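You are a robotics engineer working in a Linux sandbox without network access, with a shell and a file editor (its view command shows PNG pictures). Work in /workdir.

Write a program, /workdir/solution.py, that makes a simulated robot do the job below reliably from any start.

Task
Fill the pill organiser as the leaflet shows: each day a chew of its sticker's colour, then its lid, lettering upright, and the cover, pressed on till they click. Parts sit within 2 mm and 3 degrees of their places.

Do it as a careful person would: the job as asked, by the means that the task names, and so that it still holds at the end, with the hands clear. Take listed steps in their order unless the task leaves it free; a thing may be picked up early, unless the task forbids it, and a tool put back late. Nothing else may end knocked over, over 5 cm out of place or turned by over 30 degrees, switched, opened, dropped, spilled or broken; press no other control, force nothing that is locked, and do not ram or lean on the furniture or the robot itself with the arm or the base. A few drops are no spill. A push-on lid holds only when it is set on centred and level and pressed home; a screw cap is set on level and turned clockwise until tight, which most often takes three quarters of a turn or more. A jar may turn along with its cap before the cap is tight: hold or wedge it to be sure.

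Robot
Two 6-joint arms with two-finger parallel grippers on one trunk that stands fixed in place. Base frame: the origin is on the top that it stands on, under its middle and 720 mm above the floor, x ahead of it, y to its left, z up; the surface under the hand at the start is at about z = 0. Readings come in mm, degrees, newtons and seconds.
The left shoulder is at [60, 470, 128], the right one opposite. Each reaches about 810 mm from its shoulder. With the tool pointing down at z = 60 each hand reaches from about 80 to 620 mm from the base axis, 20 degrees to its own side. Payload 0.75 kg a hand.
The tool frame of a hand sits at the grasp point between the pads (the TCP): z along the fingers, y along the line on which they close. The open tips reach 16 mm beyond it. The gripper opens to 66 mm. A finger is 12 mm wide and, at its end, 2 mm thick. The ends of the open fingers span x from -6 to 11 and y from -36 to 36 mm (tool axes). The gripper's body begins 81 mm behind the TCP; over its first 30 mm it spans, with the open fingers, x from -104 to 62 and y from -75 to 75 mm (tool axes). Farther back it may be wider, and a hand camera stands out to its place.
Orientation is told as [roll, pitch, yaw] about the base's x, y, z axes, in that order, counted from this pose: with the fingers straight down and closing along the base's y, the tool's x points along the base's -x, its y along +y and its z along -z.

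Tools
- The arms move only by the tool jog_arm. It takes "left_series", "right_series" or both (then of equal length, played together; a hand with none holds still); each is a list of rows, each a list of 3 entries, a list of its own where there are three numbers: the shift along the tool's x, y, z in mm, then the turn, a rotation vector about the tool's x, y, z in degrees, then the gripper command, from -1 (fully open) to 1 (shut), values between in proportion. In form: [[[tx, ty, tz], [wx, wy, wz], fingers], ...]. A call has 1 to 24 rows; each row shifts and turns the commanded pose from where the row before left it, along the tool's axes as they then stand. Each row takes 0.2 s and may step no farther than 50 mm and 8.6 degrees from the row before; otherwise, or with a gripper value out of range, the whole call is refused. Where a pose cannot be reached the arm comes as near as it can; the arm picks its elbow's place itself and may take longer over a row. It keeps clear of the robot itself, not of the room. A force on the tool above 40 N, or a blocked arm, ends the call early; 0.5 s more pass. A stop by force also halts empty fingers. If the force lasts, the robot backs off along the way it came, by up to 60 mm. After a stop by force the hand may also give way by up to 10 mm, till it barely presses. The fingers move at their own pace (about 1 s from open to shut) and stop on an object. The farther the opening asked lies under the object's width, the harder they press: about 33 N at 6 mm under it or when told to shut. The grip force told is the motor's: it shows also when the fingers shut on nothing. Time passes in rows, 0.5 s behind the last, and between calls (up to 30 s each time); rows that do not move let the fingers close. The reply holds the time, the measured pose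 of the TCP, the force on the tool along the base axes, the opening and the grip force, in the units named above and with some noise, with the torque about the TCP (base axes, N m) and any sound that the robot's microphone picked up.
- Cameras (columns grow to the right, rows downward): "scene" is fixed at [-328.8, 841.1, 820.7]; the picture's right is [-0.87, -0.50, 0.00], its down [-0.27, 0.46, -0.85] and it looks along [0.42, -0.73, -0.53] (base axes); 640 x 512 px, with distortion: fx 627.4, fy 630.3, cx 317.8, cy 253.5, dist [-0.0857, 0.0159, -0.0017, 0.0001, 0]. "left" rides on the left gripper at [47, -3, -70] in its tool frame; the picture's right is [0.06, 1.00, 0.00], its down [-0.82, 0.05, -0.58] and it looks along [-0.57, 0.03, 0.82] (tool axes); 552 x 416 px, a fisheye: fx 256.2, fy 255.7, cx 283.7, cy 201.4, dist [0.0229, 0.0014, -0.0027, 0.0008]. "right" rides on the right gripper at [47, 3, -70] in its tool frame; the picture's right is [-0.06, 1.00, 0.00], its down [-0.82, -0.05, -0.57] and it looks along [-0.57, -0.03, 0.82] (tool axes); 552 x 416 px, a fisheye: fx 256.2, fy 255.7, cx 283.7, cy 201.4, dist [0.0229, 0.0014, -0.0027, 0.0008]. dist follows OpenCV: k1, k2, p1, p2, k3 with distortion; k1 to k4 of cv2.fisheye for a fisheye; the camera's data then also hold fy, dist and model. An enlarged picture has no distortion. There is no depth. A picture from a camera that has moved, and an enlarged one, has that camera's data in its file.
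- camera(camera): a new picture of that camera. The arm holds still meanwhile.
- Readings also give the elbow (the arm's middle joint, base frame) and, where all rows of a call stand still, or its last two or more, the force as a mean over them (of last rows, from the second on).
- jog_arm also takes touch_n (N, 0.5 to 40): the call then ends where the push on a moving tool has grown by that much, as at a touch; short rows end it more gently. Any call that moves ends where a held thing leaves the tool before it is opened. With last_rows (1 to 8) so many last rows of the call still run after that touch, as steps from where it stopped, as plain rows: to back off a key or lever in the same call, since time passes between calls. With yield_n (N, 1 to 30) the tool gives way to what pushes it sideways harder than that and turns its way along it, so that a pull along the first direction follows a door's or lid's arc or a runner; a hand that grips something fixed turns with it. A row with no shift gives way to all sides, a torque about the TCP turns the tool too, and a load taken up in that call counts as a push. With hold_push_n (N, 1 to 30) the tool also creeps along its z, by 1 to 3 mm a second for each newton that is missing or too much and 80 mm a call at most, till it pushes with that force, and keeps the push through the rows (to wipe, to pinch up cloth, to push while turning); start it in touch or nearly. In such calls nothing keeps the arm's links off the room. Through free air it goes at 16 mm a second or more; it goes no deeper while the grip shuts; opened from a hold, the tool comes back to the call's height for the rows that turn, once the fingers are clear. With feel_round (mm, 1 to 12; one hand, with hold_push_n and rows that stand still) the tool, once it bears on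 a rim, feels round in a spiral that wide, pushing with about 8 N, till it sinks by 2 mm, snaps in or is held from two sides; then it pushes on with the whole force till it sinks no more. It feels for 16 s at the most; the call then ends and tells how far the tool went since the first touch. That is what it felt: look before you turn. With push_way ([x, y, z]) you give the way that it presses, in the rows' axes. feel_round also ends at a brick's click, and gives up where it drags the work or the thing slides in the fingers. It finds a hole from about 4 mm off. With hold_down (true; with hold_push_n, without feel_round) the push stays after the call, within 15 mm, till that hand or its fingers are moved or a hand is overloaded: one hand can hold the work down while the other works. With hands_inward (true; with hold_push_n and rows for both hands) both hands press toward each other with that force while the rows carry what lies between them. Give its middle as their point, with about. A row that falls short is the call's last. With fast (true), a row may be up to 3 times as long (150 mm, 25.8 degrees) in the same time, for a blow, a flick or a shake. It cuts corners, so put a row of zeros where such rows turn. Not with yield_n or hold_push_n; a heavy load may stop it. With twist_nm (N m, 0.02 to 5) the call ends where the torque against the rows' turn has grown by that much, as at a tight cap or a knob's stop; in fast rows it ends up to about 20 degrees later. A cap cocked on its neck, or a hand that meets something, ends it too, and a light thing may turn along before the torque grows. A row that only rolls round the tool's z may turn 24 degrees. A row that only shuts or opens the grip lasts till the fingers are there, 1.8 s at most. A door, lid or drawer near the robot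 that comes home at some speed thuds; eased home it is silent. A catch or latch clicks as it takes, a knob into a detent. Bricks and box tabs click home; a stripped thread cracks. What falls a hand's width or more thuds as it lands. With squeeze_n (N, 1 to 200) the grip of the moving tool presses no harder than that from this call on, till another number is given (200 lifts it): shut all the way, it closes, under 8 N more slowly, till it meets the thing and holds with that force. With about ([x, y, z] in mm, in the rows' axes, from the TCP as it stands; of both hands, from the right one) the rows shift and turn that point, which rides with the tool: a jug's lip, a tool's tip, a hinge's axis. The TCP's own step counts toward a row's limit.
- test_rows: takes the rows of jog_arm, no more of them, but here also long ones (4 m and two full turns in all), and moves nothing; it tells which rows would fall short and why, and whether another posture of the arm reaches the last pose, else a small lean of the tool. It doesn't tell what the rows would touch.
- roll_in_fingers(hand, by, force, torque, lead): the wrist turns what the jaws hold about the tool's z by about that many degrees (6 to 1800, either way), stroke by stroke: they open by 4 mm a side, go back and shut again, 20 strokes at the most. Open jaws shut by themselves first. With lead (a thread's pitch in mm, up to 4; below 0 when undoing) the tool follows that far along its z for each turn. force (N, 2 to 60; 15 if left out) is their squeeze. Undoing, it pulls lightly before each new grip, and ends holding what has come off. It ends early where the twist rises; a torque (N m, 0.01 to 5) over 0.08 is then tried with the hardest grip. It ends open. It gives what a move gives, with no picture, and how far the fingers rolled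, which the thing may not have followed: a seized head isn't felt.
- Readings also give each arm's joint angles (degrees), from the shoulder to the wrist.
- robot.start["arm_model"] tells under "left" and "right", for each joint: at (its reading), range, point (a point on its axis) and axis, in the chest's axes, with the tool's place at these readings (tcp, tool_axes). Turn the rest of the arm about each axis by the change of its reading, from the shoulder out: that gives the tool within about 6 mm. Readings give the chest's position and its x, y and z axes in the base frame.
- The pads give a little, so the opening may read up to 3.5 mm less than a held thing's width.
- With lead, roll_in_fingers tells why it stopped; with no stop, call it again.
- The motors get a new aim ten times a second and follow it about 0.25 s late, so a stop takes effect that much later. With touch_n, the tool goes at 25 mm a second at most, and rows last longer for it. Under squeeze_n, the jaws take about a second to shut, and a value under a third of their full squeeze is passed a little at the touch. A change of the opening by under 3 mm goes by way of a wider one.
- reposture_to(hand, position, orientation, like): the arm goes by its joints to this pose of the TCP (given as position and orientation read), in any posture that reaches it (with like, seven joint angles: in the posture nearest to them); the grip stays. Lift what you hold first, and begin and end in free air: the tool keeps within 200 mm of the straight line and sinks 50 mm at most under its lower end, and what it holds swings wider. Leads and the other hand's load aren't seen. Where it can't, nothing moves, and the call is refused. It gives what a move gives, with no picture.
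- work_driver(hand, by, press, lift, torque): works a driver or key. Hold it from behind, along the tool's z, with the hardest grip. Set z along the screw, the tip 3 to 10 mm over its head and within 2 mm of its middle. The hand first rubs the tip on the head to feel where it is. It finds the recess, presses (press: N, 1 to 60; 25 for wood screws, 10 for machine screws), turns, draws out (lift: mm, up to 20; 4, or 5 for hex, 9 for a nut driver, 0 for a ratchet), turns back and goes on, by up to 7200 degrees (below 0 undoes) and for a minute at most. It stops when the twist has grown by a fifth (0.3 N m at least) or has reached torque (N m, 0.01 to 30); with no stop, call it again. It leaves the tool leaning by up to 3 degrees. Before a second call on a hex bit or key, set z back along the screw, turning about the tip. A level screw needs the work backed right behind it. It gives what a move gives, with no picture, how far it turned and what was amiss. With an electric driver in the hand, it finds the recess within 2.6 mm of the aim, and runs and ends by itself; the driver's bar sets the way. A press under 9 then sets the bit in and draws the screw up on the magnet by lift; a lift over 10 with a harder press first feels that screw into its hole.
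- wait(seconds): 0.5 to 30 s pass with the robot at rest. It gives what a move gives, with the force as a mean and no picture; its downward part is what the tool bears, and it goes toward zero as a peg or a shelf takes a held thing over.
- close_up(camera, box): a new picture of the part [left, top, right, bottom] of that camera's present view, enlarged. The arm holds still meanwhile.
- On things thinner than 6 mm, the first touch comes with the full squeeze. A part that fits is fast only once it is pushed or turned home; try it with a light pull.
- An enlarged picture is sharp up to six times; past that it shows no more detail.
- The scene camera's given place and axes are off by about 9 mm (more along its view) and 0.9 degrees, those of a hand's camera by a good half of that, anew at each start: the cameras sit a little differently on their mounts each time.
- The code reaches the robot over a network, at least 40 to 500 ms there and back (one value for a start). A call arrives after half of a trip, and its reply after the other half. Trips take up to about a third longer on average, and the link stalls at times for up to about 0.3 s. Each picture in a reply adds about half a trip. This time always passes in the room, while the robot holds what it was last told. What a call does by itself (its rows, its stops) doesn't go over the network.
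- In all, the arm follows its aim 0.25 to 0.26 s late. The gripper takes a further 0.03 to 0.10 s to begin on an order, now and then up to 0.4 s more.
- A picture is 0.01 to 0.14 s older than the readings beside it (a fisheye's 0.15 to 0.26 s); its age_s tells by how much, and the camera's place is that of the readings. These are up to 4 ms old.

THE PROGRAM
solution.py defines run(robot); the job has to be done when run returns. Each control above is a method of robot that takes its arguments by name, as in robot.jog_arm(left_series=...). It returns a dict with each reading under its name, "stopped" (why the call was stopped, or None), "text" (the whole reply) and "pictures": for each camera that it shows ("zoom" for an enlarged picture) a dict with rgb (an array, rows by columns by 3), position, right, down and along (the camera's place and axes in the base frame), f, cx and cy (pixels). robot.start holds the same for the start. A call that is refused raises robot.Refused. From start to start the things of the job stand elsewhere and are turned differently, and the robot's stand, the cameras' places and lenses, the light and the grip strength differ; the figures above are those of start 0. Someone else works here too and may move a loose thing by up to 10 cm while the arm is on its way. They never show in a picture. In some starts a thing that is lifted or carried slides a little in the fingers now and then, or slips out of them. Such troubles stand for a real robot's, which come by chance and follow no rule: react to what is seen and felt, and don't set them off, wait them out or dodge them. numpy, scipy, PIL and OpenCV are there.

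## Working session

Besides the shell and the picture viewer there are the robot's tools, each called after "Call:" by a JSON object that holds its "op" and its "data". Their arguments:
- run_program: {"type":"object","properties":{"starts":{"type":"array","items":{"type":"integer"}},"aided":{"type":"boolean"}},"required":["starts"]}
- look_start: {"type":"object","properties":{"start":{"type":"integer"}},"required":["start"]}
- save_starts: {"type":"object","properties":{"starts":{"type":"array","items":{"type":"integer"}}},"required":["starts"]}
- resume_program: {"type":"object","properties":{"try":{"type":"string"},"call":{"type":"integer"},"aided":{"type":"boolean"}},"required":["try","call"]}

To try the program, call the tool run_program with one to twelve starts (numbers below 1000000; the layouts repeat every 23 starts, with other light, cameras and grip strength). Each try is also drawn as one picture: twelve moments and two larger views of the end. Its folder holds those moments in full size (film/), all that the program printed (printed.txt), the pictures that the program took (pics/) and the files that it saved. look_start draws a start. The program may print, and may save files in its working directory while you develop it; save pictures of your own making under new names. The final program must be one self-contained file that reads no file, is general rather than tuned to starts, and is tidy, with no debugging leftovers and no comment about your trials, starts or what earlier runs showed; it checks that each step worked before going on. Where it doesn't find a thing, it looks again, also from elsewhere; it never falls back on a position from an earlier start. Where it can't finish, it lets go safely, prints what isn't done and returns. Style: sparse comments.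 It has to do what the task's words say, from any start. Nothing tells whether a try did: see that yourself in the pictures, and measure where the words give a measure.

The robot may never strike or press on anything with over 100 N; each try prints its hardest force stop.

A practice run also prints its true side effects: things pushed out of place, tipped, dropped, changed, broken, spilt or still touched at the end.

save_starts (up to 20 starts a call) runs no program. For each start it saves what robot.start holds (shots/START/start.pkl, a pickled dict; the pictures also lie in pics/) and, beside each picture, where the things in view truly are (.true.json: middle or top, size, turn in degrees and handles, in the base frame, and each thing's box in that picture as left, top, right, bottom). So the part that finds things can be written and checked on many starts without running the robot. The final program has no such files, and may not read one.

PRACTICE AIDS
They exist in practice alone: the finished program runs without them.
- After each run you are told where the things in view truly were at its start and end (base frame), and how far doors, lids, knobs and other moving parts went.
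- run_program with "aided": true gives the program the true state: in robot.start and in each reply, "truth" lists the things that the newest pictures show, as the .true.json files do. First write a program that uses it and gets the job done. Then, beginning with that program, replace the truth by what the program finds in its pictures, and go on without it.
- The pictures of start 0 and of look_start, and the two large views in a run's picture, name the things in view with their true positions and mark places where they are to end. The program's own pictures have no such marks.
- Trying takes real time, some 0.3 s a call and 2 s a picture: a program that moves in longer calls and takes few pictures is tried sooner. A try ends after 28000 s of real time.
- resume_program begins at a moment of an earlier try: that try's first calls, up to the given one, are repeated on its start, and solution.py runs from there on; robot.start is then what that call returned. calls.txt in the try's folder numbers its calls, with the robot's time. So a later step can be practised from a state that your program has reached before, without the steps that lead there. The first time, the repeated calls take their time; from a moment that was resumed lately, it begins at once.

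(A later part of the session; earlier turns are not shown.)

```bash
cd /workdir && for f in $(ls src/*.py | head -4); do echo "#### $f"; cat $f; done
```

```text
#### src/10_geom.py
"""Fills the weekly pill organiser: a chew for each day, the seven lids, then the clear cover.

Lengths are in mm, angles in radians, poses are 4 x 4 matrices. Every part is found with the hand
cameras and placed by comparing it with the organiser in one and the same picture.
"""
import itertools

import cv2
import numpy as np
from scipy import ndimage
from scipy.spatial.transform import Rotation

DEG = np.pi / 180
DOWN = np.diag([-1.0, 1.0, -1.0])
DAYS = ["Monday", "Tuesday", "Wednesday", "Thursday", "Friday", "Saturday", "Sunday"]


class Trouble(Exception):
    """A step did not work out."""


class Stop(Trouble):
    """The robot ended a move early."""


class Impasse(Exception):
    """The job cannot be taken further."""


# ---------------------------------------------------------------- poses

def turn(vector):
    return cv2.Rodrigues(np.array(vector, float))[0]


def pose(place=(0, 0, 0), axes=None):
    T = np.eye(4)
    T[:3, 3] = place
    if axes is not None:
        T[:3, :3] = axes
    return T


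def flat(x, y, z=0.0, yaw=0.0):
    return pose((x, y, z), turn((0, 0, yaw)))


def inv(T):
    return pose(-T[:3, :3].T @ T[:3, 3], T[:3, :3].T)


def apply(T, points):
    return np.asarray(points, float) @ T[:3, :3].T + T[:3, 3]


def step(v):
    return pose(v[:3], turn(v[3:]))


def unstep(T):
    return np.r_[T[:3, 3], Rotation.from_matrix(T[:3, :3]).as_rotvec()]


def raised(T, height):
    return pose((0, 0, height)) @ T


def heading(T):
    return np.arctan2(T[1, 0] - T[0, 1], T[0, 0] + T[1, 1])


def levelled(T):
    return flat(*T[:3, 3], heading(T))


def wrap(angle, period=2 * np.pi):
    return (angle + period / 2) % period - period / 2


def apart(a, b):
    """The level distance and the turn between two poses."""
    return np.linalg.norm((a - b)[:2, 3]), abs(wrap(heading(a) - heading(b)))


def unit(v):
    return v / (np.linalg.norm(v, axis=-1, keepdims=True) + 1e-12)


def square_up(axes):
    u, _, v = np.linalg.svd(np.array(axes, float).T)
    return u @ v


def spread(shift, angle):
    """Standard deviations of a pose, given in mm and degrees."""
    return np.r_[np.broadcast_to(shift, 3), np.broadcast_to(angle, 3) * DEG]


#### src/20_shapes.py
# ---------------------------------------------------------------- shapes
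# An edge point is a row of: place (3), tangent (3), outward normal (3), sign of the outward step
# in brightness, weight, channel. A solid is six planes (outward normal, distance).

BRIGHT, TINT = 0, 1
TIP = np.array([4.2, 0.0, 16.0])
CELL_X, PITCH, FLOOR, RIM, SHOULDER = 12.0, 36.0, 9.0, 35.0, 23.0
CHEW_TOP, PLUG, LID_TOP, COVER_TOP = 14.0, 6.0, 15.0, 25.0
BAR = (9.1, -20.7, -17.6, 15.4)


def cell_y(day):
    return (3 - day) * PITCH


def sticker(day):
    return np.array([-29.6, cell_y(day) - 11.5, 17.0])


def block(x0, x1, y0, y1, z0, z1):
    return np.c_[np.vstack([np.eye(3), -np.eye(3)]), [x1, y1, z1, -x0, -y0, -z0]][None]


def carried(T, solids, grow=0.0):
    normal = solids[..., :3] @ T[:3, :3].T
    return np.concatenate([normal, (solids[..., 3] + normal @ T[:3, 3] + grow)[..., None]], -1)


def hidden(points, eye, solids):
    found = np.zeros(len(points), bool)
    for solid in solids:
        way, room = (eye - points) @ solid[:, :3].T, solid[:, 3] - points @ solid[:, :3].T
        at = room / np.where(np.abs(way) < 1e-9, 1e-9, way)
        found |= np.where(way >= -1e-9, at, 1).min(1).clip(None, 1) > np.where(way < -1e-9, at, 0).max(1).clip(0)
    return found


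def clearance(points, solids):
    """How far each point is outside the solids and above the table."""
    gaps = points[..., 2]
    for solid in solids:
        gaps = np.minimum(gaps, (points @ solid[:, :3].T - solid[:, 3]).max(-1))
    return gaps


def vertices(blocks, inset=0.0):
    return np.array([point for sides in blocks[..., 3] - inset for point in itertools.product(*zip(sides[:3], -sides[3:]))])


def line(a, b, out, gap, trim=1.5):
    a, b = np.array(a, float), np.array(b, float)
    length = np.linalg.norm(b - a)
    along = (b - a) / length
    at = np.linspace(trim, length - trim, max(2, int(length / gap)))
    return np.c_[a + at[:, None] * along, np.tile(np.r_[along, out], (len(at), 1))]


def frame(x0, x1, y0, y1, z, gap, trim=1.5):
    return np.vstack([line((x0, y0, z), (x1, y0, z), (0, -1, 0), gap, trim),
                      line((x1, y0, z), (x1, y1, z), (1, 0, 0), gap, trim),
                      line((x0, y1, z), (x1, y1, z), (0, 1, 0), gap, trim),
                      line((x0, y0, z), (x0, y1, z), (-1, 0, 0), gap, trim)])


def tagged(edges, sign, weight=1.0, channel=BRIGHT):
    return np.c_[edges, np.tile([sign, weight, channel], (len(edges), 1))]


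def facing_away(edges, eye):
    return edges[((eye - edges[:, :3]) * edges[:, 6:9]).sum(1) < 0]


def outline(half, z0, z1, radius, eye, gap):
    """The silhouette of a box with rounded edges, as seen from the eye."""
    core = np.r_[half, (z1 - z0) / 2] - radius
    middle = np.array([0, 0, (z0 + z1) / 2])
    found = [np.zeros((0, 9))]
    for k, a, b in itertools.product(range(3), (1, -1), (1, -1)):
        along, one, two = np.eye(3)[k], a * np.eye(3)[k - 1], b * np.eye(3)[k - 2]
        corner = middle + (one + two) * core
        view = eye - corner
        view -= along * (view @ along)
        side, sine = unit(np.cross(along, view)), radius / np.linalg.norm(view)
        for way in (side, -side):
            out = way * np.sqrt(1 - sine ** 2) + unit(view) * sine
            if out @ one >= 0 and out @ two >= 0:
                at = corner + radius * out
                found.append(line(at - along * core, at + along * core, out, gap, 0.5))
    return np.vstack(found)


def finger_edges(gap):
    found = []
    for side in (1, -1):
        mirror, y = np.array([1, side, 1]), gap / 2 - 0.1
        for start, way, length, out in (((9.2, y + 1.7, 16), (0.2, 0.444, -1), 38, (1, 0, 0)),
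                                        ((9.2, y, 16), (-1, 0, 0), 10, (0, -1, 0)),
                                        ((-0.8, y, 16), (-0.358, 0.1, -1), 48, (0, -1, 0))):
            a = np.array(start) * mirror
            found.append(line(a, a + length * np.array(way) * mirror, np.array(out) * mirror, 1.5))
    return tagged(np.vstack(found), 1)


def finger_solids(gap):
    y = gap / 2
    planes = np.array([(1, 0, 0.2, 12.4), (-1, 0, 0.358, 6.5), (0, 1, 0.444, y + 8.8),
                       (0, -1, -0.1, -y - 1.6), (0, 0, 1, 16), (0, 0, -1, 40)])
    planes /= np.linalg.norm(planes[:, :3], axis=1)[:, None]
    one = np.vstack([planes[None], block(-28, 29, y + 5, y + 26, -85, -34)])
    return np.vstack([one, one * [1, -1, 1, 1]])


TIERS = ((-47, 47, 139, 15), (-16, 40, 132, SHOULDER), (-12, 36, 128, RIM))
ORGANISER = np.vstack([block(x0, x1, -y, y, 0, top) for x0, x1, y, top in TIERS])
# The same with its cells hollow.
WALLS = np.vstack([block(*plan, 0, top) for x0, x1, y, top in TIERS
                   for plan in ((x0, -8, -y, y), (32, x1, -y, y), (x0, x1, 124, y), (x0, x1, -y, -124))]
                  + [block(-8, 32, y - 2, y + 2, 0, RIM) for y in cell_y(np.arange(6) + 0.5)]
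                  + [block(-8, 32, -124, 124, 0, FLOOR)])


def hand_points(opening):
    fingers = [(x, side * (opening / 2 + out), 16 - up) for side in (1, -1) for up in (0, 6, 11, 15, 28, 48)
               for x in (-0.8 - 0.358 * up, 4.2, 9.2 + 0.2 * up) for out in (0, 1.7 + 0.444 * up)]
    body = list(itertools.product((-104, -50, 10, 62), (-75, -25, 25, 75), (-81, -120)))
    return np.array(fingers + body + [(70, -20, -55), (70, 20, -55)])


def in_sight(edges, eye):
    return edges[~hidden(edges[:, :3], eye, carried(np.eye(4), ORGANISER, -0.1))]


def strip_edges(eye):
    angle = np.arange(20) * np.pi / 10
    ring, strip = np.c_[np.cos(angle), np.sin(angle), 0 * angle], frame(-40, -16, -132, 132, 16, 3)
    found = [tagged(np.c_[sticker(day) + 4.72 * ring, np.cross([0, 0, 1], ring), ring], 1) for day in range(7)]
    return in_sight(np.vstack(found + [tagged(facing_away(strip[strip[:, 6] < 1], eye), -1, 0.5)]), eye)


def organiser_edges(eye):
    gap, shoulder = np.clip(eye[2] / 110, 1.2, 2.5), frame(-16, 40, -132, 132, SHOULDER, 3)
    found = [tagged(frame(-8, 32, cell_y(day) - 16, cell_y(day) + 16, RIM, gap), 1) for day in range(7)]
    found += [tagged(frame(-12, 36, -128, 128, RIM, gap), -1, 0.4),
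              tagged(facing_away(shoulder[shoulder[:, 6] > -1], eye), -1, 0.5),
              tagged(facing_away(frame(-47, 47, -139, 139, 15, 4), eye), 1, 0.2)]
    return np.vstack([strip_edges(eye), in_sight(np.vstack(found), eye)])


def chew_edges(eye):
    rim = outline((9.07, 9.07), 0, CHEW_TOP, 2.0, eye, 0.6)
    edges = tagged(rim, -1, 1, TINT)
    edges[edges[:, 2] < 2, 10] = 0.4
    return edges


def lid_edges(eye):
    cap = outline((17, 24), PLUG, LID_TOP, 1.2, eye, 1.0)
    near = frame(-16.4, 16.4, -23.4, 23.4, LID_TOP - 0.2, 1.0, 2.5)
    near = near[((eye - near[:, :3]) * near[:, 6:9]).sum(1) > 0]
    bar = frame(-BAR[0], BAR[0], BAR[1], BAR[2], BAR[3], 0.8, 0.6)
    return np.vstack([tagged(cap[cap[:, 2] > PLUG + 1.3], -1, 1, TINT), tagged(near, -1, 0.15), tagged(bar, 1, 0.8, TINT)])


def cover_edges(eye):
    edges = tagged(outline((132, 28), 0, COVER_TOP, 0.5, eye, 1.5), -1, 1, TINT)
    edges[edges[:, 2] < 2, 10] = 0.4
    return edges


def corners(half, top, margin=0.0):
    return np.array(list(itertools.product((-1, 1), (-1, 1), (0, 1)))) * [half[0] + margin, half[1] + margin, top]


def patch(x, y, z, count=9):
    return np.array(list(itertools.product(np.linspace(*x, count), np.linspace(*y, count), [z])))


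class Kind:
    """A sort of part, standing on z = 0 of its frame. To seat it, the fingers close along its y."""

    def __init__(self, name, half, top, solid, edges, turns, hues, rest, depth, squeeze, lean):
        self.name, self.half, self.top, self.solid, self.edges = name, np.array(half), top, solid, edges
        self.turns, self.hues, self.rest, self.pivot = turns, hues, rest, np.array([0, 0, top - 2])
        self.depth, self.squeeze, self.lean = depth, squeeze, lean
        self.middle, self.size = vertices(solid[:1]).mean(0), np.ptp(vertices(solid[:1]), axis=0)

    def alike(self, place):
        return [place @ flat(0, 0, 0, 2 * np.pi * k / self.turns) for k in range(self.turns)]

    def seat(self, day):
        return flat(CELL_X, cell_y(day), self.rest, -np.pi / 2)


CHEW = Kind("chew", (9, 9), CHEW_TOP, block(-9, 9, -9, 9, 0, CHEW_TOP), chew_edges, turns=4,
            hues={"pink": 340, "brown": 17, "green": 103},
            rest=FLOOR, depth=3.6, squeeze=5, lean=(0, 8))
LID = Kind("lid", (17, 24), LID_TOP,
           np.vstack([block(-17, 17, -24, 24, PLUG, LID_TOP), block(-15.6, 15.6, -19.6, 19.6, 0, PLUG)]),
           lid_edges, turns=1, hues=dict(zip(DAYS, (2, 25, 51, 126, 181, 222, 273))),
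           rest=RIM - PLUG, depth=6.8, squeeze=25, lean=(-15, 22))
COVER = Kind("cover", (132, 28), COVER_TOP, block(-132, 132, -28, 28, 0, COVER_TOP), cover_edges, turns=2, hues={},
             rest=SHOULDER, depth=12, squeeze=30, lean=(-30, 30))


#### src/30_eye.py
# ---------------------------------------------------------------- pictures

def sample(image, at):
    at = at.astype(np.float32)
    return cv2.remap(image, at[..., 0], at[..., 1], cv2.INTER_LINEAR, borderMode=cv2.BORDER_REPLICATE)


class Eye:
    """A picture with its lens, the camera's place and the solids that block its view."""

    def __init__(self, picture):
        self.rgb = cv2.GaussianBlur(picture["rgb"].astype(np.float32), (0, 0), 0.9)
        self.grey = self.rgb.mean(2)
        self.size = np.array(self.rgb.shape[1::-1])
        self.focal = np.array([picture["f"], picture.get("fy", picture["f"])])
        self.centre = np.array([picture["cx"], picture["cy"]]) - 0.5
        self.model, self.dist = picture.get("model"), picture.get("dist")
        self.place = pose(picture["position"], square_up([picture[k] for k in ("right", "down", "along")]))
        self.blockers = np.zeros((0, 6, 4))

    def project(self, X):
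        k = self.dist
        if self.model == "fisheye":
            r = np.hypot(X[..., 0], X[..., 1]) + 1e-9
            t = np.arctan2(r, X[..., 2])
            t = t * (1 + k[0] * t ** 2 + k[1] * t ** 4 + k[2] * t ** 6 + k[3] * t ** 8)
            return X[..., :2] * (t / r)[..., None] * self.focal + self.centre
        a = X[..., :2] / np.maximum(X[..., 2:], 1e-3)
        if self.model:
            r2 = np.minimum((a ** 2).sum(-1, keepdims=True), 1.5)
            a = a * (1 + k[0] * r2 + k[1] * r2 ** 2)
        return a * self.focal + self.centre

    def shows(self, X, margin=4):
        at = self.project(X)
        inside = (at > margin).all(-1) & (at < self.size - 1 - margin).all(-1)
        return inside & (X[..., 2] > 0.5 * np.linalg.norm(X, axis=-1))

    def colours(self, points):
        """The colours at these points of the room, and whether each is in view."""
        X = apply(inv(self.place), np.reshape(points, (-1, 3)))
        at = self.project(X)
        seen = self.shows(X)
        if self.model == "fisheye":
            seen &= np.hypot(*(at - self.centre).T) < 268
        seen[seen] = ~hidden(X[seen], np.zeros(3), self.blockers)
        shape = np.shape(points)[:-1]
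        rgb = sample(self.rgb, at.reshape(-1, shape[-1], 2))
        return rgb.reshape(*shape, 3), seen.reshape(shape)

    def tint(self, colour, ground):
        """How far each pixel leans from the ground's hue toward the colour, whatever the shade."""
        ground = unit(np.asarray(ground, float))
        way = unit(colour - (colour @ ground) * ground)
        lean = self.rgb @ way / (np.linalg.norm(self.rgb, axis=2) + 12)
        return (150 * lean / (unit(colour) @ way) + 40).clip(0, 255).astype(np.float32)

    def haze(self, inside, outside):
        """The mix of colours that best tells the one set of samples from the other."""
        inside, outside = np.log(inside + 10), np.log(outside + 10)
        step_in = np.median(inside, 0) - np.median(outside, 0)
        way = np.linalg.solve(np.cov(inside.T) + np.cov(outside.T) + 0.03 ** 2 * np.eye(3), step_in)
        level = (np.log(cv2.GaussianBlur(self.rgb, (0, 0), 0.8) + 10) - np.median(outside, 0)) @ way
        return (110 * level / (step_in @ way + 1e-9) + 60).clip(0, 255).astype(np.float32)


class Fit:
    """Moves a shape till its edges lie on those of a picture. Poses are in the camera's frame."""

    def __init__(self, eye, shape, guess, sigma, reach, pivot=(0, 0, 0), tint=None, blockers=None):
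        self.eye, self.shape, self.pivot, self.tint = eye, shape, np.array(pivot, float), tint
        self.blockers = eye.blockers if blockers is None else blockers
        self.pose, self.info, self.share, self.count, self.score = guess, np.zeros((6, 6)), 0.0, 0, 0
        self.scale = eye.focal[0] / np.linalg.norm(apply(guess, pivot))
        prior, v, about = np.diag(1 / np.square(sigma)), np.zeros(6), pose(pivot)
        first = int(np.clip(reach * self.scale, 4, 60))
< truncated lines 382-418 >
...ges[:, 11] == TINT

        def profile(image):
            return np.mean([sample(image, across + a * along[:, None]) for a in (-1.5, 0, 1.5)], 0)

        level = np.where(tinted[:, None], profile(self.tint), profile(eye.grey)) if tinted.any() else profile(eye.grey)
        rise = (level[:, 3:-1] - level[:, 1:-3]) * edges[:, 9:10]
        contrast = 4 * rise / (level[:, 4:] + level[:, :-4] + 20)
        if span <= 3 and tinted.any():
            # The tint tells which edge it is, but the step in plain colour tells better where it lies.
            rgb = profile(eye.rgb)[tinted]
            rise[tinted] = change = np.linalg.norm(rgb[:, 3:-1] - rgb[:, 1:-3], axis=2)
            contrast[tinted] = contrast[tinted].max(1, keepdims=True) * change / (change.max(1, keepdims=True) + 1e-6)
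        score, offsets, rows = np.sqrt(contrast.clip(0, 0.4)), offsets[2:-2], np.arange(len(edges))
        shift, width = np.zeros(len(edges)), 0.7 * span
        if coarse:
            grid = np.stack(np.meshgrid(*[np.linspace(-span, span, min(2 * span + 1, 49))] * 2), -1).reshape(-1, 2)
            grid = grid[np.hypot(*grid.T) <= span]
            column = np.rint(2 * (grid @ normal.T + span)).astype(int).clip(0, len(offsets) - 1)
            votes = ndimage.gaussian_filter1d(score, 1.5 + 0.1 * span, axis=1)[rows, column] @ edges[:, 10]
            shift, width = normal @ grid[votes.argmax()], 2.5 + 0.15 * span
        peak = (rise[:, 1:-1] >= rise[:, :-2]) & (rise[:, 1:-1] > rise[:, 2:]) & (contrast[:, 1:-1] > 0.03)
        merit = peak * score[:, 1:-1] * np.exp(-0.5 * ((offsets[1:-1] - shift[:, None]) / width) ** 2)
        best = merit.argmax(1) + 1
        a, b, c = (rise[rows, best + k] for k in (-1, 0, 1))
        found = offsets[best] + (0.25 * (a - c) / np.minimum(a - 2 * b + c, -1e-6)).clip(-0.5, 0.5)
        weight = (merit.max(1) > 0.02) * edges[:, 10] * (contrast[rows, best] / 0.15).clip(0, 1)
        return edges, at + found[:, None] * normal, normal, weight, shift


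class Lettering:
    """The print on a part's top, kept from a clear view to find the part again where its outline is hidden."""

    def __init__(self, eye, kind, place):
        self.top, self.pitch, self.scale = kind.top, kind.half.min() / 36, 1.0
        self.grid = plan_grid((0, 0), np.round(0.68 * kind.half), self.pitch, kind.top)
        self.marks = self.read(eye, place, self.grid)
        # Light and blur differ between pictures, so any mix of these counts as the same print.
        x, y, marks = self.grid[..., 0], self.grid[..., 1], self.marks
        forms = [marks, cv2.GaussianBlur(marks, (0, 0), 1), cv2.GaussianBlur(marks, (0, 0), 2), marks ** 2]
        shades = [x ** 0, x, y, x * x, x * y, y * y]
        self.shades = np.linalg.qr(np.reshape(shades, (6, -1)).T)[0]
        self.forms = np.linalg.qr(np.reshape(shades + forms + [marks * x, marks * y], (12, -1)).T)[0]

    def read(self, eye, place, grid):
        return sample(eye.rgb, eye.project(apply(place, grid * (self.scale, self.scale, 1)))).min(2)

    def match(self, eye, guess, sigma, reach):
        """The part's pose in the camera's frame, and how alike the print looks there."""
        wide = plan_grid((0, 0), self.grid[-1, -1, :2] + reach, self.pitch, self.top)
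        about, starts = pose((0, 0, self.top)), []
        for yaw in np.arange(-2, 3) * sigma[5]:
            turned = flat(0, 0, 0, yaw)
            likeness = cv2.matchTemplate(self.read(eye, guess @ turned, wide), self.marks, cv2.TM_CCOEFF_NORMED)
            shift = wide[np.unravel_index(likeness.argmax(), likeness.shape)] - self.grid[0, 0]
            starts.append((likeness.max(), unstep(turned @ pose(shift))))
        v, prior = max(starts, key=lambda start: start[0])[1], np.diag(1 / np.square(sigma))

        def unlike(v):
            found = self.read(eye, guess @ about @ step(v) @ inv(about), self.grid).ravel()
            found = unit(found - self.shades @ (found @ self.shades))
            return found - self.forms @ (found @ self.forms)

        for _ in range(8):
            miss = unlike(v)
            slope = np.stack([(unlike(v + d) - unlike(v - d)) / (2 * d.max()) for d in np.diag(spread(0.1, 0.6))], 1)
            weight = 150 / (miss @ miss + 0.005)
            v = v - np.linalg.solve(weight * slope.T @ slope + prior, weight * slope.T @ miss + prior @ v)
        return guess @ about @ step(v) @ inv(about), 1 - miss @ miss


#### src/35_find.py
# ---------------------------------------------------------------- finding things

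def chroma(rgb):
    """Hue as the angle and saturation as the length of a complex number."""
    r, g, b = np.moveaxis(rgb, -1, 0)
    return (r - (g + b) / 2 + 0.866j * (g - b)) / (np.max(rgb, axis=-1) + 10)


def vivid(rgb):
    """The typical colour of the more saturated half of the samples."""
    saturation = np.abs(chroma(rgb))
    return np.median(rgb[saturation >= np.median(saturation)], 0)


def dull(rgb):
    saturation = np.abs(chroma(rgb))
    return np.median(rgb[saturation <= np.median(saturation)], 0)


def hue_name(hues, rgb, within=16):
    off = {name: abs(wrap(np.angle(chroma(rgb), deg=True) - hue, 360)) for name, hue in hues.items()}
    name = min(off, key=off.get)
    return name if off[name] < within else None


def plan_grid(centre, half, pitch, z):
    """Points of a level plane; rows run along x and columns along y."""
    half = np.broadcast_to(half, 2)
    x, y = (c + np.arange(-h, h + pitch / 2, pitch) for c, h in zip(centre, half))
    return np.stack(np.broadcast_arrays(x[:, None], y[None], float(z)), -1)


def footprint(points, place, half, margin=0.0):
    local = apply(inv(levelled(place)), points)
    return (np.abs(local[..., :2]) < np.add(half, margin)).all(-1)


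def box_mean(image, weight, yaw, pitch, x, y):
    """For each place of a plan, the weighted mean over a box turned by yaw, and how much of it counted."""
    reach = int(np.hypot(np.abs(x).max(), np.abs(y).max()) / pitch + 1) * pitch
    local = apply(flat(0, 0, 0, -yaw), plan_grid((0, 0), reach, pitch, 0))
    kernel = np.prod([((high - low + pitch) / 2 - np.abs(local[..., k] - (low + high) / 2)).clip(0, pitch)
                      for k, (low, high) in enumerate((x, y))], 0).astype(np.float32)
    total, share = (cv2.filter2D(a.astype(np.float32), -1, kernel / kernel.sum(), borderType=cv2.BORDER_CONSTANT)
                    for a in (image * weight, weight))
    return total / np.maximum(share, 1e-3), share


def peaks(scores, grid, yaws, count, apart):
    found, scores = [], np.array(scores)
    for _ in range(count):
        k, i, j = np.unravel_index(scores.argmax(), scores.shape)
        found.append((scores[k, i, j], flat(*grid[i, j, :2], 0, yaws[k])))
        scores[:, np.linalg.norm(grid - grid[i, j], axis=2) < apart] = -np.inf
    return found


def organiser_guesses(eye):
    """Places where a ladder of thin pale walls shows, both ways round."""
    grid = plan_grid(eye.place[:2, 3], 330, 2, RIM)
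    rgb, seen = eye.colours(grid)
    light = np.log(rgb.min(2) + 10)
    ridge = (light - cv2.GaussianBlur(light, (0, 0), 2.5)).clip(-0.2, 0.2) * seen
    yaws, scores = np.arange(0, 180, 2) * DEG, []
    for yaw in yaws:
        x, y, _ = np.moveaxis(np.abs(apply(flat(0, 0, 0, -yaw), plan_grid((0, 0), 136, 2, 0))), -1, 0)
        walls = ((np.abs(x - 22) < 2) + 2 * (np.abs(y % PITCH - PITCH / 2) < 2)) * (x < 24) * (y < 128)
        scores.append(cv2.filter2D(ridge, -1, walls.astype(np.float32), borderType=cv2.BORDER_CONSTANT))
    return [place @ flat(0, 0, 0, half_turn) @ pose((-CELL_X, 0, 0))
            for _, place in peaks(scores, grid, yaws, 3, 20) for half_turn in (0, np.pi)]


def slide_along(eye, fit, sigma):
    """The cells look alike, so the fit is tried a cell or two further each way."""
    return max((Fit(eye, organiser_edges, fit.pose @ pose((0, k * PITCH, 0)), sigma, 8, fit.pivot) for k in range(-2, 3)),
               key=lambda other: other.score)


def first_sight(eyes):
    """A picture that shows the whole organiser, and its fit."""
    for eye in eyes:
        fits = [Fit(eye, organiser_edges, inv(eye.place) @ guess, spread(12, 3), 8, (0, 0, 20)) for guess in organiser_guesses(eye)]
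        fit = slide_along(eye, max(fits, key=lambda fit: fit.score), spread(12, 3))
        if fit.score > 330 and fit.share > 0.85:
            return eye, fit
    return None


def white_balance(eyes, organiser):
    """A camera's colour cast, from the organiser's white strip."""
    casts = []
    for eye in eyes:
        rgb, seen = eye.colours(apply(organiser, patch((-38, -21), (-125, 125), 16, 30)))
        if seen.sum() > 100:
            rgb = rgb[seen]
            casts.append(unit(np.median(rgb[rgb.min(1) >= np.percentile(rgb.min(1), 60)], 0)))
    return np.median(casts, 0) * 3 ** 0.5 if casts else np.ones(3, np.float32)


def sticker_colour(eyes, organiser, day):
    votes = dict.fromkeys(CHEW.hues, 0)
    for eye in eyes:
        rgb, seen = eye.colours(apply(organiser, sticker(day) + patch((-2.5, 2.5), (-2.5, 2.5), 0, 5)))
        if seen.all():
            votes[hue_name(CHEW.hues, vivid(rgb), 180)] += abs(chroma(vivid(rgb))) * sharpness(eye, organiser @ pose(sticker(day)))
    return max(votes, key=votes.get)


def sharpness(eye, place):
    """How good a view the picture has of a place: 1 from 300 mm straight above."""
    ray = place[:3, 3] - eye.place[:3, 3]
    return (300 * ray[2] / (ray @ ray)) ** 2


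def ground_chroma(eye):
    """The table's hue, taken from the ground below the camera."""
    rgb, seen = eye.colours(plan_grid(eye.place[:2, 3], 1.2 * eye.place[2, 3], eye.place[2, 3] / 25, 0))
    values = chroma(rgb[seen])
    near = np.abs(values[:, None] - values[None, ::5]) < 0.04
    return values[near[:, (near.sum(0) * (np.abs(values[::5]) + 0.02).clip(0, 0.12)).argmax()]].mean()


def bare(rgb, ground):
    """Whether a colour is the table's, in sun or shade."""
    tone = chroma(rgb)
    lean = np.real((tone - ground) * np.exp(-2j * np.pi / 3))
    return (lean > -0.5 * np.real(ground * np.exp(-2j * np.pi / 3))) & (np.abs(tone - ground) < 0.17)


class Part:
    def __init__(self, kind, name, place, weight=1.0):
        self.kind, self.name, self.place, self.weight = kind, name, place, weight
        self.hold = self.grip = self.lettering = None

    def __str__(self):
        return f"{self.name} {self.kind.name}"

    def colours(self, eye, place):
        """The colours on the part's top and round it, if it is at that place."""
        (x, y), top = self.kind.half, self.kind.top
        inside, seen = eye.colours(apply(place, patch((-0.8 * x, 0.8 * x), (-0.75 * y, 0.75 * y), top, 15)))
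        outside, around = eye.colours(apply(place, frame(-x - 12, x + 12, -y - 12, y + 12, top / 2, 2)[:, :3]))
        if seen.sum() < 20 or around.sum() < 8:
            raise Trouble(f"the {self} is out of view")
        return inside[seen], outside[around]


def paleness(rgb):
    return rgb.min(-1) / (rgb.max(-1) + 10)


def bar_side(eye, place):
    """The lid's pose with its white bar on the right side."""
    ends = []
    for side in (1, -1):
        strips = apply(place, [patch((-6 * side, 6 * side), ((y - 0.7) * side, (y + 0.7) * side), LID_TOP, 4)
                               for y in np.arange(-22, -16, 0.75)])
        pale = paleness(eye.colours(strips)[0]).mean(1)
        ends.append(pale[1:-1].max() - pale[-1])
    return place @ flat(0, 0, 0, np.pi * (ends[1] > ends[0]))


def spot_parts(eye):
    """The chews and lids that a wide picture shows standing on the table."""
    height = eye.place[2, 3]
    pitch = np.clip(height / 220, 0.7, 1.5)
    grid = plan_grid(eye.place[:2, 3], 1.6 * height, pitch, 12)
    rgb, seen = eye.colours(grid)
    ground = ground_chroma(eye)
    strength, table = np.abs(chroma(rgb) - ground), bare(rgb, ground)
    labels, _ = ndimage.label(ndimage.binary_opening(ndimage.binary_fill_holes(seen & (strength > 0.19))))
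    found = []
    for number, box in enumerate(ndimage.find_objects(labels), 1):
        box = tuple(slice(max(s.start - int(9 / pitch), 0), s.stop + int(9 / pitch)) for s in box)
        blob = labels[box] == number
        if not 120 < blob.sum() * pitch ** 2 < 3500 or not seen[box][ndimage.binary_dilation(blob)].all():
            continue
        away = ndimage.distance_transform_edt(~blob) * pitch
        ring = (away > 3) & (away < 9) & seen[box]
        core = blob & (strength[box] > 0.5 * np.percentile(strength[box][blob], 80))
        points = grid[box][core][:, :2].astype(np.float32)
        (x, y), size, angle = cv2.minAreaRect(points)
        slant = np.hypot(*((x, y) - eye.place[:2, 3])) / height
        for kind in (CHEW, LID):
            excess = np.sort(size) - 2 * kind.half
            name = hue_name(kind.hues, vivid(rgb[box][core]))
            solid = cv2.contourArea(cv2.convexHull(points)) > 0.7 * np.prod(size) < 2.3 * blob.sum() * pitch ** 2
            if name and solid and ((excess > -6) & (excess < 5 + 11 * slant)).all() and table[box][ring].mean() > 0.35:
                place = flat(x, y, 0, (angle + 90 * (size[0] > size[1])) * DEG)
                place[:2, 3] += (place[:2, 3] - eye.place[:2, 3]) / height * (3 if kind is CHEW else 1)
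                if kind is LID:
                    place = bar_side(eye, place)
                found.append(Part(kind, name, place, table[box][ring].mean() * sharpness(eye, place)))
    return found


def spot_cover(eyes, taken):
    """The place where the table looks hazy over the cover's size, if there is one."""
    grid = plan_grid((300, 0), (400, 700), 4, COVER_TOP - 3)
    total, weight = np.zeros(grid.shape[:2]), np.zeros(grid.shape[:2])
    for eye in eyes:
        rgb, seen = eye.colours(grid)
        tone = chroma(rgb) - ground_chroma(eye)
        near = seen * (np.abs(tone) < 0.2) * (eye.place[2, 3] / np.linalg.norm(grid - eye.place[:3, 3], axis=2)) ** 4
        total += near * np.real(tone * np.exp(-1j * 265 * DEG)).clip(-0.1, 0.1)
        weight += near
    counted = (weight > 0.1) & ~footprint(grid, taken, (47, 139), 8)
    haze, yaws, scores = total / (weight + 1e-6), np.arange(0, 180, 3) * DEG, []
    for yaw in yaws:
        steps = []
        for side in (1, -1):
            for inner, outer in [((sorted((6 * side, 24 * side)), y), (sorted((34 * side, 46 * side)), y))
                                 for y in ((-125, 0), (0, 125))] + [
                                (((-22, 22), sorted((100 * side, 126 * side))), ((-22, 22), sorted((139 * side, 160 * side))))]:
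                (within, a), (beyond, b) = (box_mean(haze, counted, yaw, 4, *box) for box in (inner, outer))
                steps.append((within - beyond) * (3 * np.minimum(a, b)).clip(0, 1))
        scores.append(np.mean(steps, 0) + 2 * np.min(steps, 0))
    return [Part(COVER, "clear", place @ flat(0, 0, 0, np.pi / 2), 5 * score)
            for score, place in peaks(scores, grid, yaws, 1, 60) if score > 0.03]
```

```bash
cd /workdir && sed -n 68,112p src/30_eye.py; for f in src/37_stray.py src/40_arm.py; do echo "#### $f"; cat $f; done
```

```text
    """Moves a shape till its edges lie on those of a picture. Poses are in the camera's frame."""

    def __init__(self, eye, shape, guess, sigma, reach, pivot=(0, 0, 0), tint=None, blockers=None):
        self.eye, self.shape, self.pivot, self.tint = eye, shape, np.array(pivot, float), tint
        self.blockers = eye.blockers if blockers is None else blockers
        self.pose, self.info, self.share, self.count, self.score = guess, np.zeros((6, 6)), 0.0, 0, 0
        self.scale = eye.focal[0] / np.linalg.norm(apply(guess, pivot))
        prior, v, about = np.diag(1 / np.square(sigma)), np.zeros(6), pose(pivot)
        first = int(np.clip(reach * self.scale, 4, 60))
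        for stage, span in enumerate([first] + [s for s in (16, 8) if s < 0.7 * first] + [5, 3, 3]):
            edges, seen, normal, weight, shift = self.search(span, stage == 0)
            if (weight > 0).sum() < 8:
                return
            width = max(0.5, 0.15 * span)
            for k in range(6):
                miss, slope = self.misses(edges, seen, normal)
                odd = (miss - shift) / (2 * width) if k == 0 else miss / width
                w = weight / (1 + odd ** 2) ** 2
                self.info = (slope.T * w) @ slope
                v = v + np.linalg.solve(self.info + prior, slope.T @ (w * miss) - prior @ v)
                self.pose = guess @ about @ step(v) @ inv(about)
        self.edges, self.agree = edges, (weight > 0) & (np.abs(miss) < max(1.0, 0.25 * self.scale))
        self.count, self.share = int(self.agree.sum()), np.average(self.agree, weights=edges[:, 10])
        self.score = (self.agree - 0.4) @ edges[:, 10]

    def misses(self, edges, seen, normal):
        X = apply(self.pose, edges[:, :3])
        at = self.eye.project(X)
        pull = np.stack([((self.eye.project(X + 0.01 * axis) - at) * normal).sum(1) * 100
                         for axis in self.pose[:3, :3].T], 1)
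        return ((seen - at) * normal).sum(1), np.c_[pull, np.cross(edges[:, :3] - self.pivot, pull)]

    def search(self, span, coarse):
        eye, R = self.eye, self.pose[:3, :3]
        edges = self.shape(inv(self.pose)[:3, 3])
        X = apply(self.pose, edges[:, :3])
        keep = eye.shows(X) & ~hidden(X, np.zeros(3), self.blockers)
        edges, X = edges[keep], X[keep]
        if len(edges) < 8:
            return edges, None, None, np.zeros(0), None
        at = eye.project(X)
        along = unit(eye.project(X + 0.1 * edges[:, 3:6] @ R.T) - at)
        normal = along[:, ::-1] * [1, -1]
        normal *= np.sign(((eye.project(X + 0.1 * edges[:, 6:9] @ R.T) - at) * normal).sum(1) + 1e-12)[:, None]
        offsets = np.arange(-span - 1, span + 1.1, 0.5)
#### src/37_stray.py

# ---------------------------------------------------------------- fallen parts

WAYS = np.c_[np.cos(np.arange(24) * np.pi / 12), np.sin(np.arange(24) * np.pi / 12)]
ROUNDING = 1.6


def patches(eye, part, rgb, points, twins):
    """Labels the patches of the part's colour, leaving out what is seen of known things of like colour."""
    tone = chroma(rgb) * np.exp(-1j * DEG * part.kind.hues[part.name])
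    mask = (np.abs(np.angle(tone, deg=True)) < (18 if part.kind is CHEW else 13)) & (np.abs(tone) > 0.23)
    mask[mask] = ~hidden(points[mask], eye.place[:3, 3], twins)
    mask = ndimage.binary_opening(mask, iterations=2)
    return ndimage.label(ndimage.binary_dilation(mask, iterations=3))[0] * mask


def stray_spots(eye, part, twins, organiser):
    """Where a wide picture shows the part's colour on the table or the organiser, the nearest first."""
    grid = plan_grid(eye.place[:2, 3], 1.3 * eye.place[2, 3], 1, 0)
    rgb, seen = eye.colours(grid)
    labels, spots = patches(eye, part, rgb * seen[..., None], grid, twins), []
    ground = bare(rgb, ground_chroma(eye)) | footprint(grid, organiser, (75, 165))
    for number in range(1, labels.max() + 1):
        blob = labels == number
        if 0.2 < blob.sum() / np.prod(2 * part.kind.half) < 4.5 and ground[ndimage.binary_dilation(blob, iterations=9) & ~blob].mean() > 0.3:
            spot = grid[blob].mean(0)
            spots.append(spot + (eye.place[:3, 3] - spot) * 12 / eye.place[2, 3])
    return sorted(spots, key=lambda spot: np.linalg.norm(spot - part.place[:3, 3]))


class Silhouette:
    """How far the part's colour reaches each way in an enlarged picture."""

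    def __init__(self, eye, part, twins):
        self.eye, self.twins = eye, twins
        pixels = np.moveaxis(np.indices(eye.size[::-1])[::-1], 0, -1)
        rays = np.dstack([(pixels - eye.centre) / eye.focal, np.ones(pixels.shape[:2])])
        labels = patches(eye, part, eye.rgb, apply(eye.place, 400 * rays), twins)
        rays = rays[labels == np.bincount(labels[labels > 0], minlength=2)[1:].argmax() + 1]
        self.found = len(rays) > 500
        if self.found:
            self.aim, reach = unit(eye.place[:3, :3] @ rays.mean(0)), rays[:, :2] @ WAYS.T
            self.reach, self.beyond = reach.max(0), rays[reach.argmax(0)] + np.c_[WAYS, np.zeros(len(WAYS))] / 100
            self.whole = np.ones(len(WAYS), bool)

    def allow_for(self, solids, middle):
        """Notes the ways in which something may hide the rest of the part."""
        eye = self.eye
        X, origin = self.beyond * apply(inv(eye.place), middle)[2], eye.place[:3, 3]
        self.whole = eye.shows(X) & ~(hidden(X, np.zeros(3), eye.blockers) | hidden(apply(eye.place, X), origin, solids)
                                      | hidden(apply(eye.place, 2 * X), origin, self.twins))

    def misses(self, points):
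        X = apply(inv(self.eye.place), points)
        miss = (((X[..., :2] / X[..., 2:]) @ WAYS.T).max(-2) - self.reach) * X[..., 2].mean(-1, keepdims=True) + ROUNDING
        return np.where(self.whole | (miss < 0), miss, 0.15 * miss)


def match_silhouettes(kind, views, axes, middles, stiffness):
    """From each first guess, moves the part's shape into the silhouettes. Gives the best pose and its misfit."""
    shape = vertices(kind.solid, ROUNDING) - kind.middle

    def misses(axes, middles):
        points = shape @ axes.transpose(0, 2, 1) + middles[:, None]
        return np.hstack([view.misses(points) for view in views] + [3 * (points[..., 2] - ROUNDING + 1.5).clip(None, 0)])

    for width in np.geomspace(4, 0.7, 16):
        miss = misses(axes, middles)
        slope = np.stack([(misses(axes @ turn(d[3:]), middles + d[:3]) - miss) * 1e3 for d in 1e-3 * np.eye(6)], 1)
        weighted = slope / (1 + (miss[:, None] / width) ** 2)
        v = np.linalg.solve(weighted @ slope.transpose(0, 2, 1) + np.diag(stiffness), -weighted @ miss[..., None])[..., 0]
        axes, middles = axes @ Rotation.from_rotvec(v[:, 3:]).as_matrix(), middles + v[:, :3]
    misfit = np.log1p(misses(axes, middles) ** 2).sum(1) / len(views) / len(WAYS)
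    best = misfit.argmin()
    return pose(middles[best], axes[best]) @ pose(-kind.middle), misfit[best]


def printed(kind, place, eyes):
    """Above zero if the part's top, at this pose, shows print; below zero if it shows blank."""
    face, verdicts = apply(place, plan_grid((0, 0), np.round(kind.half - 2.6), 0.5, kind.top)), []
    for eye in eyes:
        rgb, seen = eye.colours(face)
        if (squareness := unit(eye.place[:3, 3] - place[:3, 3]) @ place[:3, 2]) > 0.15 and seen.mean() > 0.7:
            pale = paleness(rgb)
            marks = np.abs(pale - cv2.GaussianBlur(pale, (0, 0), 3))[seen]
            verdicts.append(squareness * np.clip(np.percentile(marks, 97) - 0.1, -0.1, 0.1))
    return sum(verdicts)


def lying_pose(part, eyes, twins, solids):
    """The pose of a part that lies anyhow, from enlarged pictures; None if they do not show it."""
    kind, views = part.kind, [view for eye in eyes if (view := Silhouette(eye, part, twins)).found]
    if len(views) < 2:
        return None
    across = np.array([np.eye(3) - np.outer(view.aim, view.aim) for view in views])
    middle = np.linalg.solve(across.sum(0), sum(a @ view.eye.place[:3, 3] for a, view in zip(across, views)))
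    for view in views:
        view.allow_for(solids, middle)
    axes = Rotation.random(200, 0).as_matrix()
    place, misfit = match_silhouettes(kind, views, axes, np.tile(middle, (len(axes), 1)), np.repeat((1, 60), 3))
    if misfit > 1:
        return None
    over = place @ pose(kind.middle, turn((np.pi, 0, 0))) @ pose(-kind.middle)
    return max((place, over), key=lambda place: printed(kind, place, eyes) + 0.005 * place[:3, 2] @ part.place[:3, 2])

#### src/40_arm.py
# ---------------------------------------------------------------- arms

JOINTS = [0, 1, 3, 4, 5, 6]
FRICTION = np.array([0.15, 0.65, 0.3, 0.17, 0.18, 0.22]) * DEG
JUDDER = np.array([0.04, 0.1, 0.12, 0.08, 0.1, 0.12]) * DEG
# What is learnt of an arm: joint offsets, sag of four joints, errors of the camera's mount and of the foot.
ARM_DOUBT = np.r_[np.array([1.2, 1.2, 1.5, 2, 2, 2]) * DEG, [0.002, 0.003, 0.01, 0.01],
                  spread(0.2, 0.4), spread(1.5, 0.15)]


class Arm:
    def __init__(self, robot, side):
        self.robot, self.side = robot, side
        start = robot.start
        model, chest = start["arm_model"][side], pose(start["chest position"], square_up(start["chest axes"]))
        self.zero = np.radians(model["at"])[JOINTS]
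        self.limits = np.radians(model["range"])[JOINTS]
        self.points = apply(chest, model["point"])[JOINTS]
        self.axes = unit(np.array(model["axis"])[JOINTS] @ chest[:3, :3].T)
        self.tool = chest @ pose(model["tcp"], square_up(model["tool_axes"]))
        self.shoulder = self.points[1]
        self.errors = np.zeros(len(ARM_DOUBT))
        self.lag, self.friction = np.zeros(6), FRICTION
        self.opening, self.white = 66.0, np.ones(3, np.float32)
        self.read(start)
        self.lens = Eye(start["pictures"][side])
        self.mount = self.told_mount = inv(self.chain(self.q)[0]) @ self.lens.place
        self.fingers_seen = 0.0

    def find_fingers(self, wide):
        """Corrects the camera's mount by where it sees the fingers, if they stand out better than before."""
        def fit(eye, guess, sigma, reach):
            return Fit(eye, lambda _: finger_edges(self.gap), guess, spread(sigma, 0.2), reach, TIP, blockers=eye.blockers[:0])

        rough = max((fit(wide, inv(self.told_mount) @ pose((0, 0, z)), 5, 9) for z in (-8, 0, 8)), key=lambda fit: fit.share)
        fine = fit(self.look(apply(self.hand, [(4, -45, 16), (4, 45, 16), (4, 0, -10)])), rough.pose, 2, 2)
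        if fine.share > self.fingers_seen:
            self.mount, self.fingers_seen = inv(fine.pose), fine.share

    def chain(self, q):
        """The tool's pose for these joint angles, and each joint's axis and place."""
        R, t, axes, points = np.eye(3), np.zeros(3), [], []
        for axis, point, angle in zip(self.axes, self.points, q - self.zero):
            axes.append(R @ axis)
            points.append(R @ point + t)
            r = turn(axis * angle)
            t, R = t + R @ (point - r @ point), R @ r
        return pose(t, R) @ self.tool, np.array(axes), np.array(points)

    def true(self, q, errors=None):
        """Where the hand really is when the joints read q."""
        errors = self.errors if errors is None else errors
        T, axes, points = self.chain(q)
        weights = [(2, 6, points[1:3].mean(0)), (3, 8, points[2:5:2].mean(0)), (5, 10, (points[4] + T[:3, 3]) / 2)]
        load = np.zeros(6)
        for joints, newtons, at in weights:
            arm = at - points[:joints]
            load[:joints] += newtons / 1000 * (arm[:, 0] * axes[:joints, 1] - arm[:, 1] * axes[:joints, 0])
        return step(errors[16:]) @ self.chain(q + errors[:6] + np.r_[0, errors[6:10], 0] * load)[0]

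    def jacobian(self, q, point):
        _, axes, points = self.chain(q)
        return np.vstack([np.cross(axes, point - points).T, axes.T])

    def solve(self, target, q, model=None):
        """Joint readings near q that put the hand at the target, or None."""
        q = np.array(q)
        for _ in range(25):
            T = (model or self.true)(q)
            miss = np.r_[target[:3, 3] - T[:3, 3], unstep(target @ inv(T))[3:]]
            if np.abs(miss * [1, 1, 1, 200, 200, 200]).max() < 0.02:
                return q
            change = np.linalg.solve(self.jacobian(q, T[:3, 3]) + 1e-9 * np.eye(6), miss)
            q += change * min(1, 0.35 / np.abs(change).max())
            q[2] = max(q[2], 0.01)
        return None

    def posture(self, target, elbow=12 * DEG):
        """The elbow-up posture for a pose, or None where it is out of reach."""
        wrist = apply(target, (0, 0, -200)) - self.shoulder
        if np.linalg.norm(wrist) > 625:
            return None
        bend = 2 * np.arccos(min(np.linalg.norm(wrist) / 606, 0.97))
        rise = np.arctan2(wrist[2], np.hypot(*wrist[:2]))
        swing = np.arctan2(wrist[1], wrist[0]) * np.sign(self.axes[0, 2])
        q = np.array([swing, 79 * DEG - rise - bend / 2, bend, 0, np.pi / 2 + rise - bend / 2, 0])
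        rest = inv(self.chain(q)[0]) @ target
        q[5] = heading(rest) * np.sign(self.axes[5] @ self.tool[:3, 2])
        q = self.solve(target, q)
        if q is None:
            return None
        q[5] = wrap(q[5])
        inside = (q > self.limits[:, 0] + 4 * DEG).all() and (q < self.limits[:, 1] - 4 * DEG).all()
        return q if inside and q[2] > elbow and abs(q[3]) < 80 * DEG else None

    def read(self, reply):
        name = self.side + "_"
        told = pose(reply[name + "position"],
                    Rotation.from_euler("xyz", reply[name + "orientation"], degrees=True).as_matrix() @ DOWN)
        self.q = self.refined(told, np.radians(reply[name + "joint angles"])[JOINTS])
        self.gap, self.clicked = reply[name + "finger_gap"], "snap" in str(reply.get("heard"))

    def refined(self, told, q):
        """Joint angles made finer by the told pose, which has more digits."""
        T = self.chain(q)[0]
        weight = 1 / spread(0.07, 0.04)
        J = self.jacobian(q, T[:3, 3]) * weight[:, None]
        miss = np.r_[told[:3, 3] - T[:3, 3], unstep(told @ inv(T))[3:]] * weight
        return q + np.linalg.solve(J.T @ J + np.eye(6) / (0.3 * DEG) ** 2, J.T @ miss)

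    @property
    def hand(self):
        return self.true(self.q)

    def camera(self, q=None, errors=None):
        errors = self.errors if errors is None else errors
        slant = pose(TIP) @ step(errors[10:16]) @ pose(-TIP)
        return self.true(self.q if q is None else q, errors) @ slant @ self.mount

    def rows(self, commands):
        poses = [self.chain(q)[0] for q in [self.q + self.lag] + commands]
        steps = [unstep(inv(a) @ b) for a, b in zip(poses, poses[1:])]
        return [[v[:3].tolist(), np.degrees(v[3:]).tolist(), 1 - self.opening / 33] for v in steps]

    def jog(self, rows, **options):
        reply = self.robot.jog_arm(**{self.side + "_series": rows}, **options)
        self.read(reply)
        if reply["stopped"]:
            self.lag = np.zeros(6)
            raise Stop(f"the {self.side} arm was stopped: {reply['stopped']}")

    def follow(self, path):
        """Plays joint angles; each joint is led by its friction in the way it goes."""
        for first in range(0, len(path), 24):
            start, last, lead, commands = self.q, self.q, self.lag, []
            for q in path[first:first + 24]:
                going = np.abs(q - last) > 0.015 * DEG
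                lead, last = np.where(going, np.sign(q - last) * self.friction, lead), np.where(going, q, last)
                commands.append(last + lead)
            self.jog(self.rows(commands))
            self.note_lag(start, lead, commands[-1], 1.0)

    def nudge(self, q):
        """A small move. Half of the lead is taken back at its end, so that no joint creeps on later."""
        start, going = self.q, np.abs(q - self.q) > 0.015 * DEG
        q, lead = np.where(going, q, start), np.where(going, np.sign(q - start) * self.friction, self.lag)
        self.jog(self.rows([q + lead] * 3 + [q + lead / 2] * 2))
        short = np.clip((q - self.q) * np.sign(lead), -0.3 * DEG, 0.3 * DEG)
        self.friction = np.clip(self.friction + 0.15 * short * going, 0.4 * FRICTION, 1.6 * FRICTION)
        self.note_lag(start, lead, q + lead / 2, 0.5)

    def note_lag(self, start, lead, command, share):
        slid = (self.q - start) * np.sign(lead) > 0.1 * DEG
        self.lag = np.where(slid, share * np.sign(lead) * self.friction, np.clip(command - self.q, -self.friction, self.friction))

    def straight(self, q, target, stride):
        start = self.true(q)
        swing = unstep(inv(start) @ target)[3:]
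        count = int(max(np.linalg.norm(target[:3, 3] - start[:3, 3]) / stride, np.linalg.norm(swing) / (6 * DEG))) + 1
        path = []
        for share in np.arange(1, count + 1) / count:
            q = self.solve(pose(start[:3, 3] + share * (target[:3, 3] - start[:3, 3]),
                                start[:3, :3] @ turn(swing * share)), q)
            if q is None:
                raise Trouble(f"the {self.side} arm does not reach")
            path.append(q)
        return path

    def sweep(self, q, goal):
        """A way by the joints, in strides that the rows allow."""
        poses = [self.chain(q + (goal - q) * s)[0] for s in np.linspace(0, 1, 9)]
        steps = np.array([unstep(inv(a) @ b) for a, b in zip(poses, poses[1:])])
        count = int(8 * max(np.linalg.norm(steps[:, :3], axis=1).max() / 36,
                            np.linalg.norm(steps[:, 3:], axis=1).max() / (7.2 * DEG))) + 1
        return [q + (goal - q) * k / count for k in range(1, count + 1)]

    def run(self, path):
        """Follows a path and slows down at its end."""
        if path:
            before = path[-2] if len(path) > 1 else self.q
            self.follow(path[:-1] + [before + (path[-1] - before) * share for share in (0.6, 0.87, 0.97, 1)])

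    def move(self, target, stride=20):
        self.run(self.straight(self.q, target, stride))

    def route(self, target, height):
        """The way up to the tips' travelling height and across, and the way down to the target."""
        goal = self.posture(target, 4 * DEG)
        if goal is None:
            raise Trouble(f"the {self.side} arm does not reach")
        up, down = self.ascent(self.q, height), self.ascent(goal, height)
        out, back = ([path[-1]] + (self.aside(path[-1]) if np.abs(up[-1] - down[-1]).max() > 25 * DEG else [])
                     for path in (up, down))
        across = [self.ascent(q, height)[-1] for q in self.sweep(out[-1], back[-1])]
        return up[1:] + out[1:] + across + back[-2::-1], down[-2::-1]

    def ascent(self, q, height, stride=24):
        """Rises; at full stretch the hand also draws in toward the shoulder."""
        path = [q]
        while (lack := height - apply(T := self.true(path[-1]), TIP)[2]) > 1:
            inward = unit(np.r_[(self.shoulder - T[:3, 3])[:2], 0])
            for pull in (0, 0.25, 0.5, 0.85):
                q = self.solve(pose(inward * pull * stride + (0, 0, min(lack, stride))) @ T, path[-1])
                if q is not None and q[2] > min(14 * DEG, path[-1][2] - stride * DEG / 24) and abs(q[2] - path[-1][2]) < 15 * DEG:
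                    break
            else:
                break
            path.append(q)
        return path

    def aside(self, q):
        """Out from the shoulder or the trunk, to where the hand has room to turn."""
        hand = self.true(q)
        for centre, room in ((self.shoulder, 240), (np.zeros(3), 190)):
            away = (hand[:3, 3] - centre) * (1, 1, 0)
            if (lack := room - np.linalg.norm(away)) > 5:
                return self.straight(q, pose(lack * unit(away)) @ hand, 24)
        return []

    def travel(self, target, height, descend=True):
        across, down = self.route(target, height)
        self.run(across + down * descend)

    def lift(self, height):
        """Goes up, slowly at first."""
        slow = self.ascent(self.q, min(height, apply(self.hand, TIP)[2] + 14), 3)
        self.run(slow[1:] + self.ascent(slow[-1], height)[1:])

    def can_travel(self, target, height):
        """Whether the robot keeps clear of itself on the way there."""
        try:
            path = sum(self.route(target, height), [])
        except Trouble:
            return False
        rows = self.rows(path[::-(len(path) // 24 + 1)][::-1])
        return "short" not in self.robot.test_rows(**{self.side + "_series": rows})["text"]

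    def settle(self, target, point=TIP, within=0.7, slack=(0.8, 15, 25), tries=10):
        """Nudges the fewest joints that bring the point of the hand to its place in the target pose.

        slack weighs an error in height, a radian of tilt and a radian of yaw against a mm sideways.
        """
        weight = np.r_[1, 1, slack[0], slack[1], slack[1], slack[2]]
        for k in range(tries + 1):
            hand = self.hand
            at = apply(hand, point)
            miss = np.r_[apply(target, point) - at, unstep(target @ inv(hand))[3:]] * weight
            there = np.linalg.norm(miss) < within
            if (there and k) or k == tries:
                return np.linalg.norm(miss)
            J, choices = self.jacobian(self.q, at) * weight[:, None], []
            for used in list(itertools.product((0, 1), repeat=6))[1:]:
                part = J * used
                change = np.linalg.solve(part.T @ part + 3 ** 2 * np.eye(6), part.T @ miss)
                judder = JUDDER * np.where(change * self.lag > 0, 0.7, 1.2) * np.linalg.norm(part, axis=0)
                choices.append((np.sum((miss - J @ change) ** 2) + np.sum(judder ** 2), change))
            change = min(choices, key=lambda choice: choice[0])[1]
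            reach = np.abs(J @ change / weight * [1, 1, 1, 250, 250, 250]).max()
            self.nudge(self.q + change * (0 if there else min(0.9, 15 / reach)))

    def fingers(self, opening, squeeze=None):
        self.opening = float(np.clip(opening, 0, 66))
        self.jog(self.rows([self.q + self.lag] * 2), **({"squeeze_n": squeeze} if squeeze else {}))

    def press(self, force):
        """Pushes straight down, feeling round where it bears on a rim."""
        try:
            self.jog(self.rows([self.q + self.lag] * 3), hold_push_n=force, push_way=(-self.hand[2, :3]).tolist(), feel_round=3)
        except Stop:
            pass
        self.lag = np.zeros(6)

    def look(self, points=None):
        """A picture from the hand's camera, enlarged to the given points if there are any."""
        if points is None:
            eye = Eye(self.robot.camera(camera=self.side)["pictures"][self.side])
        else:
            at = self.lens.project(apply(inv(self.camera()), points))
            low, high = np.maximum(at.min(0), (60, 0)), np.minimum(at.max(0), self.lens.size - (60, 0))
            half = np.clip((high - low).max() / 2, 45, 150)
            middle = np.clip((low + high) / 2, half, self.lens.size - half)
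            box = [int(v) for v in np.r_[middle - half, middle + half]]
            eye = Eye(self.robot.close_up(camera=self.side, box=box)["pictures"]["zoom"])
        eye.rgb /= self.white
        eye.arm, eye.q, eye.place = self, self.q, self.camera()
        eye.blockers = carried(inv(eye.place) @ self.hand, finger_solids(self.gap), 0.7)
        return eye
```

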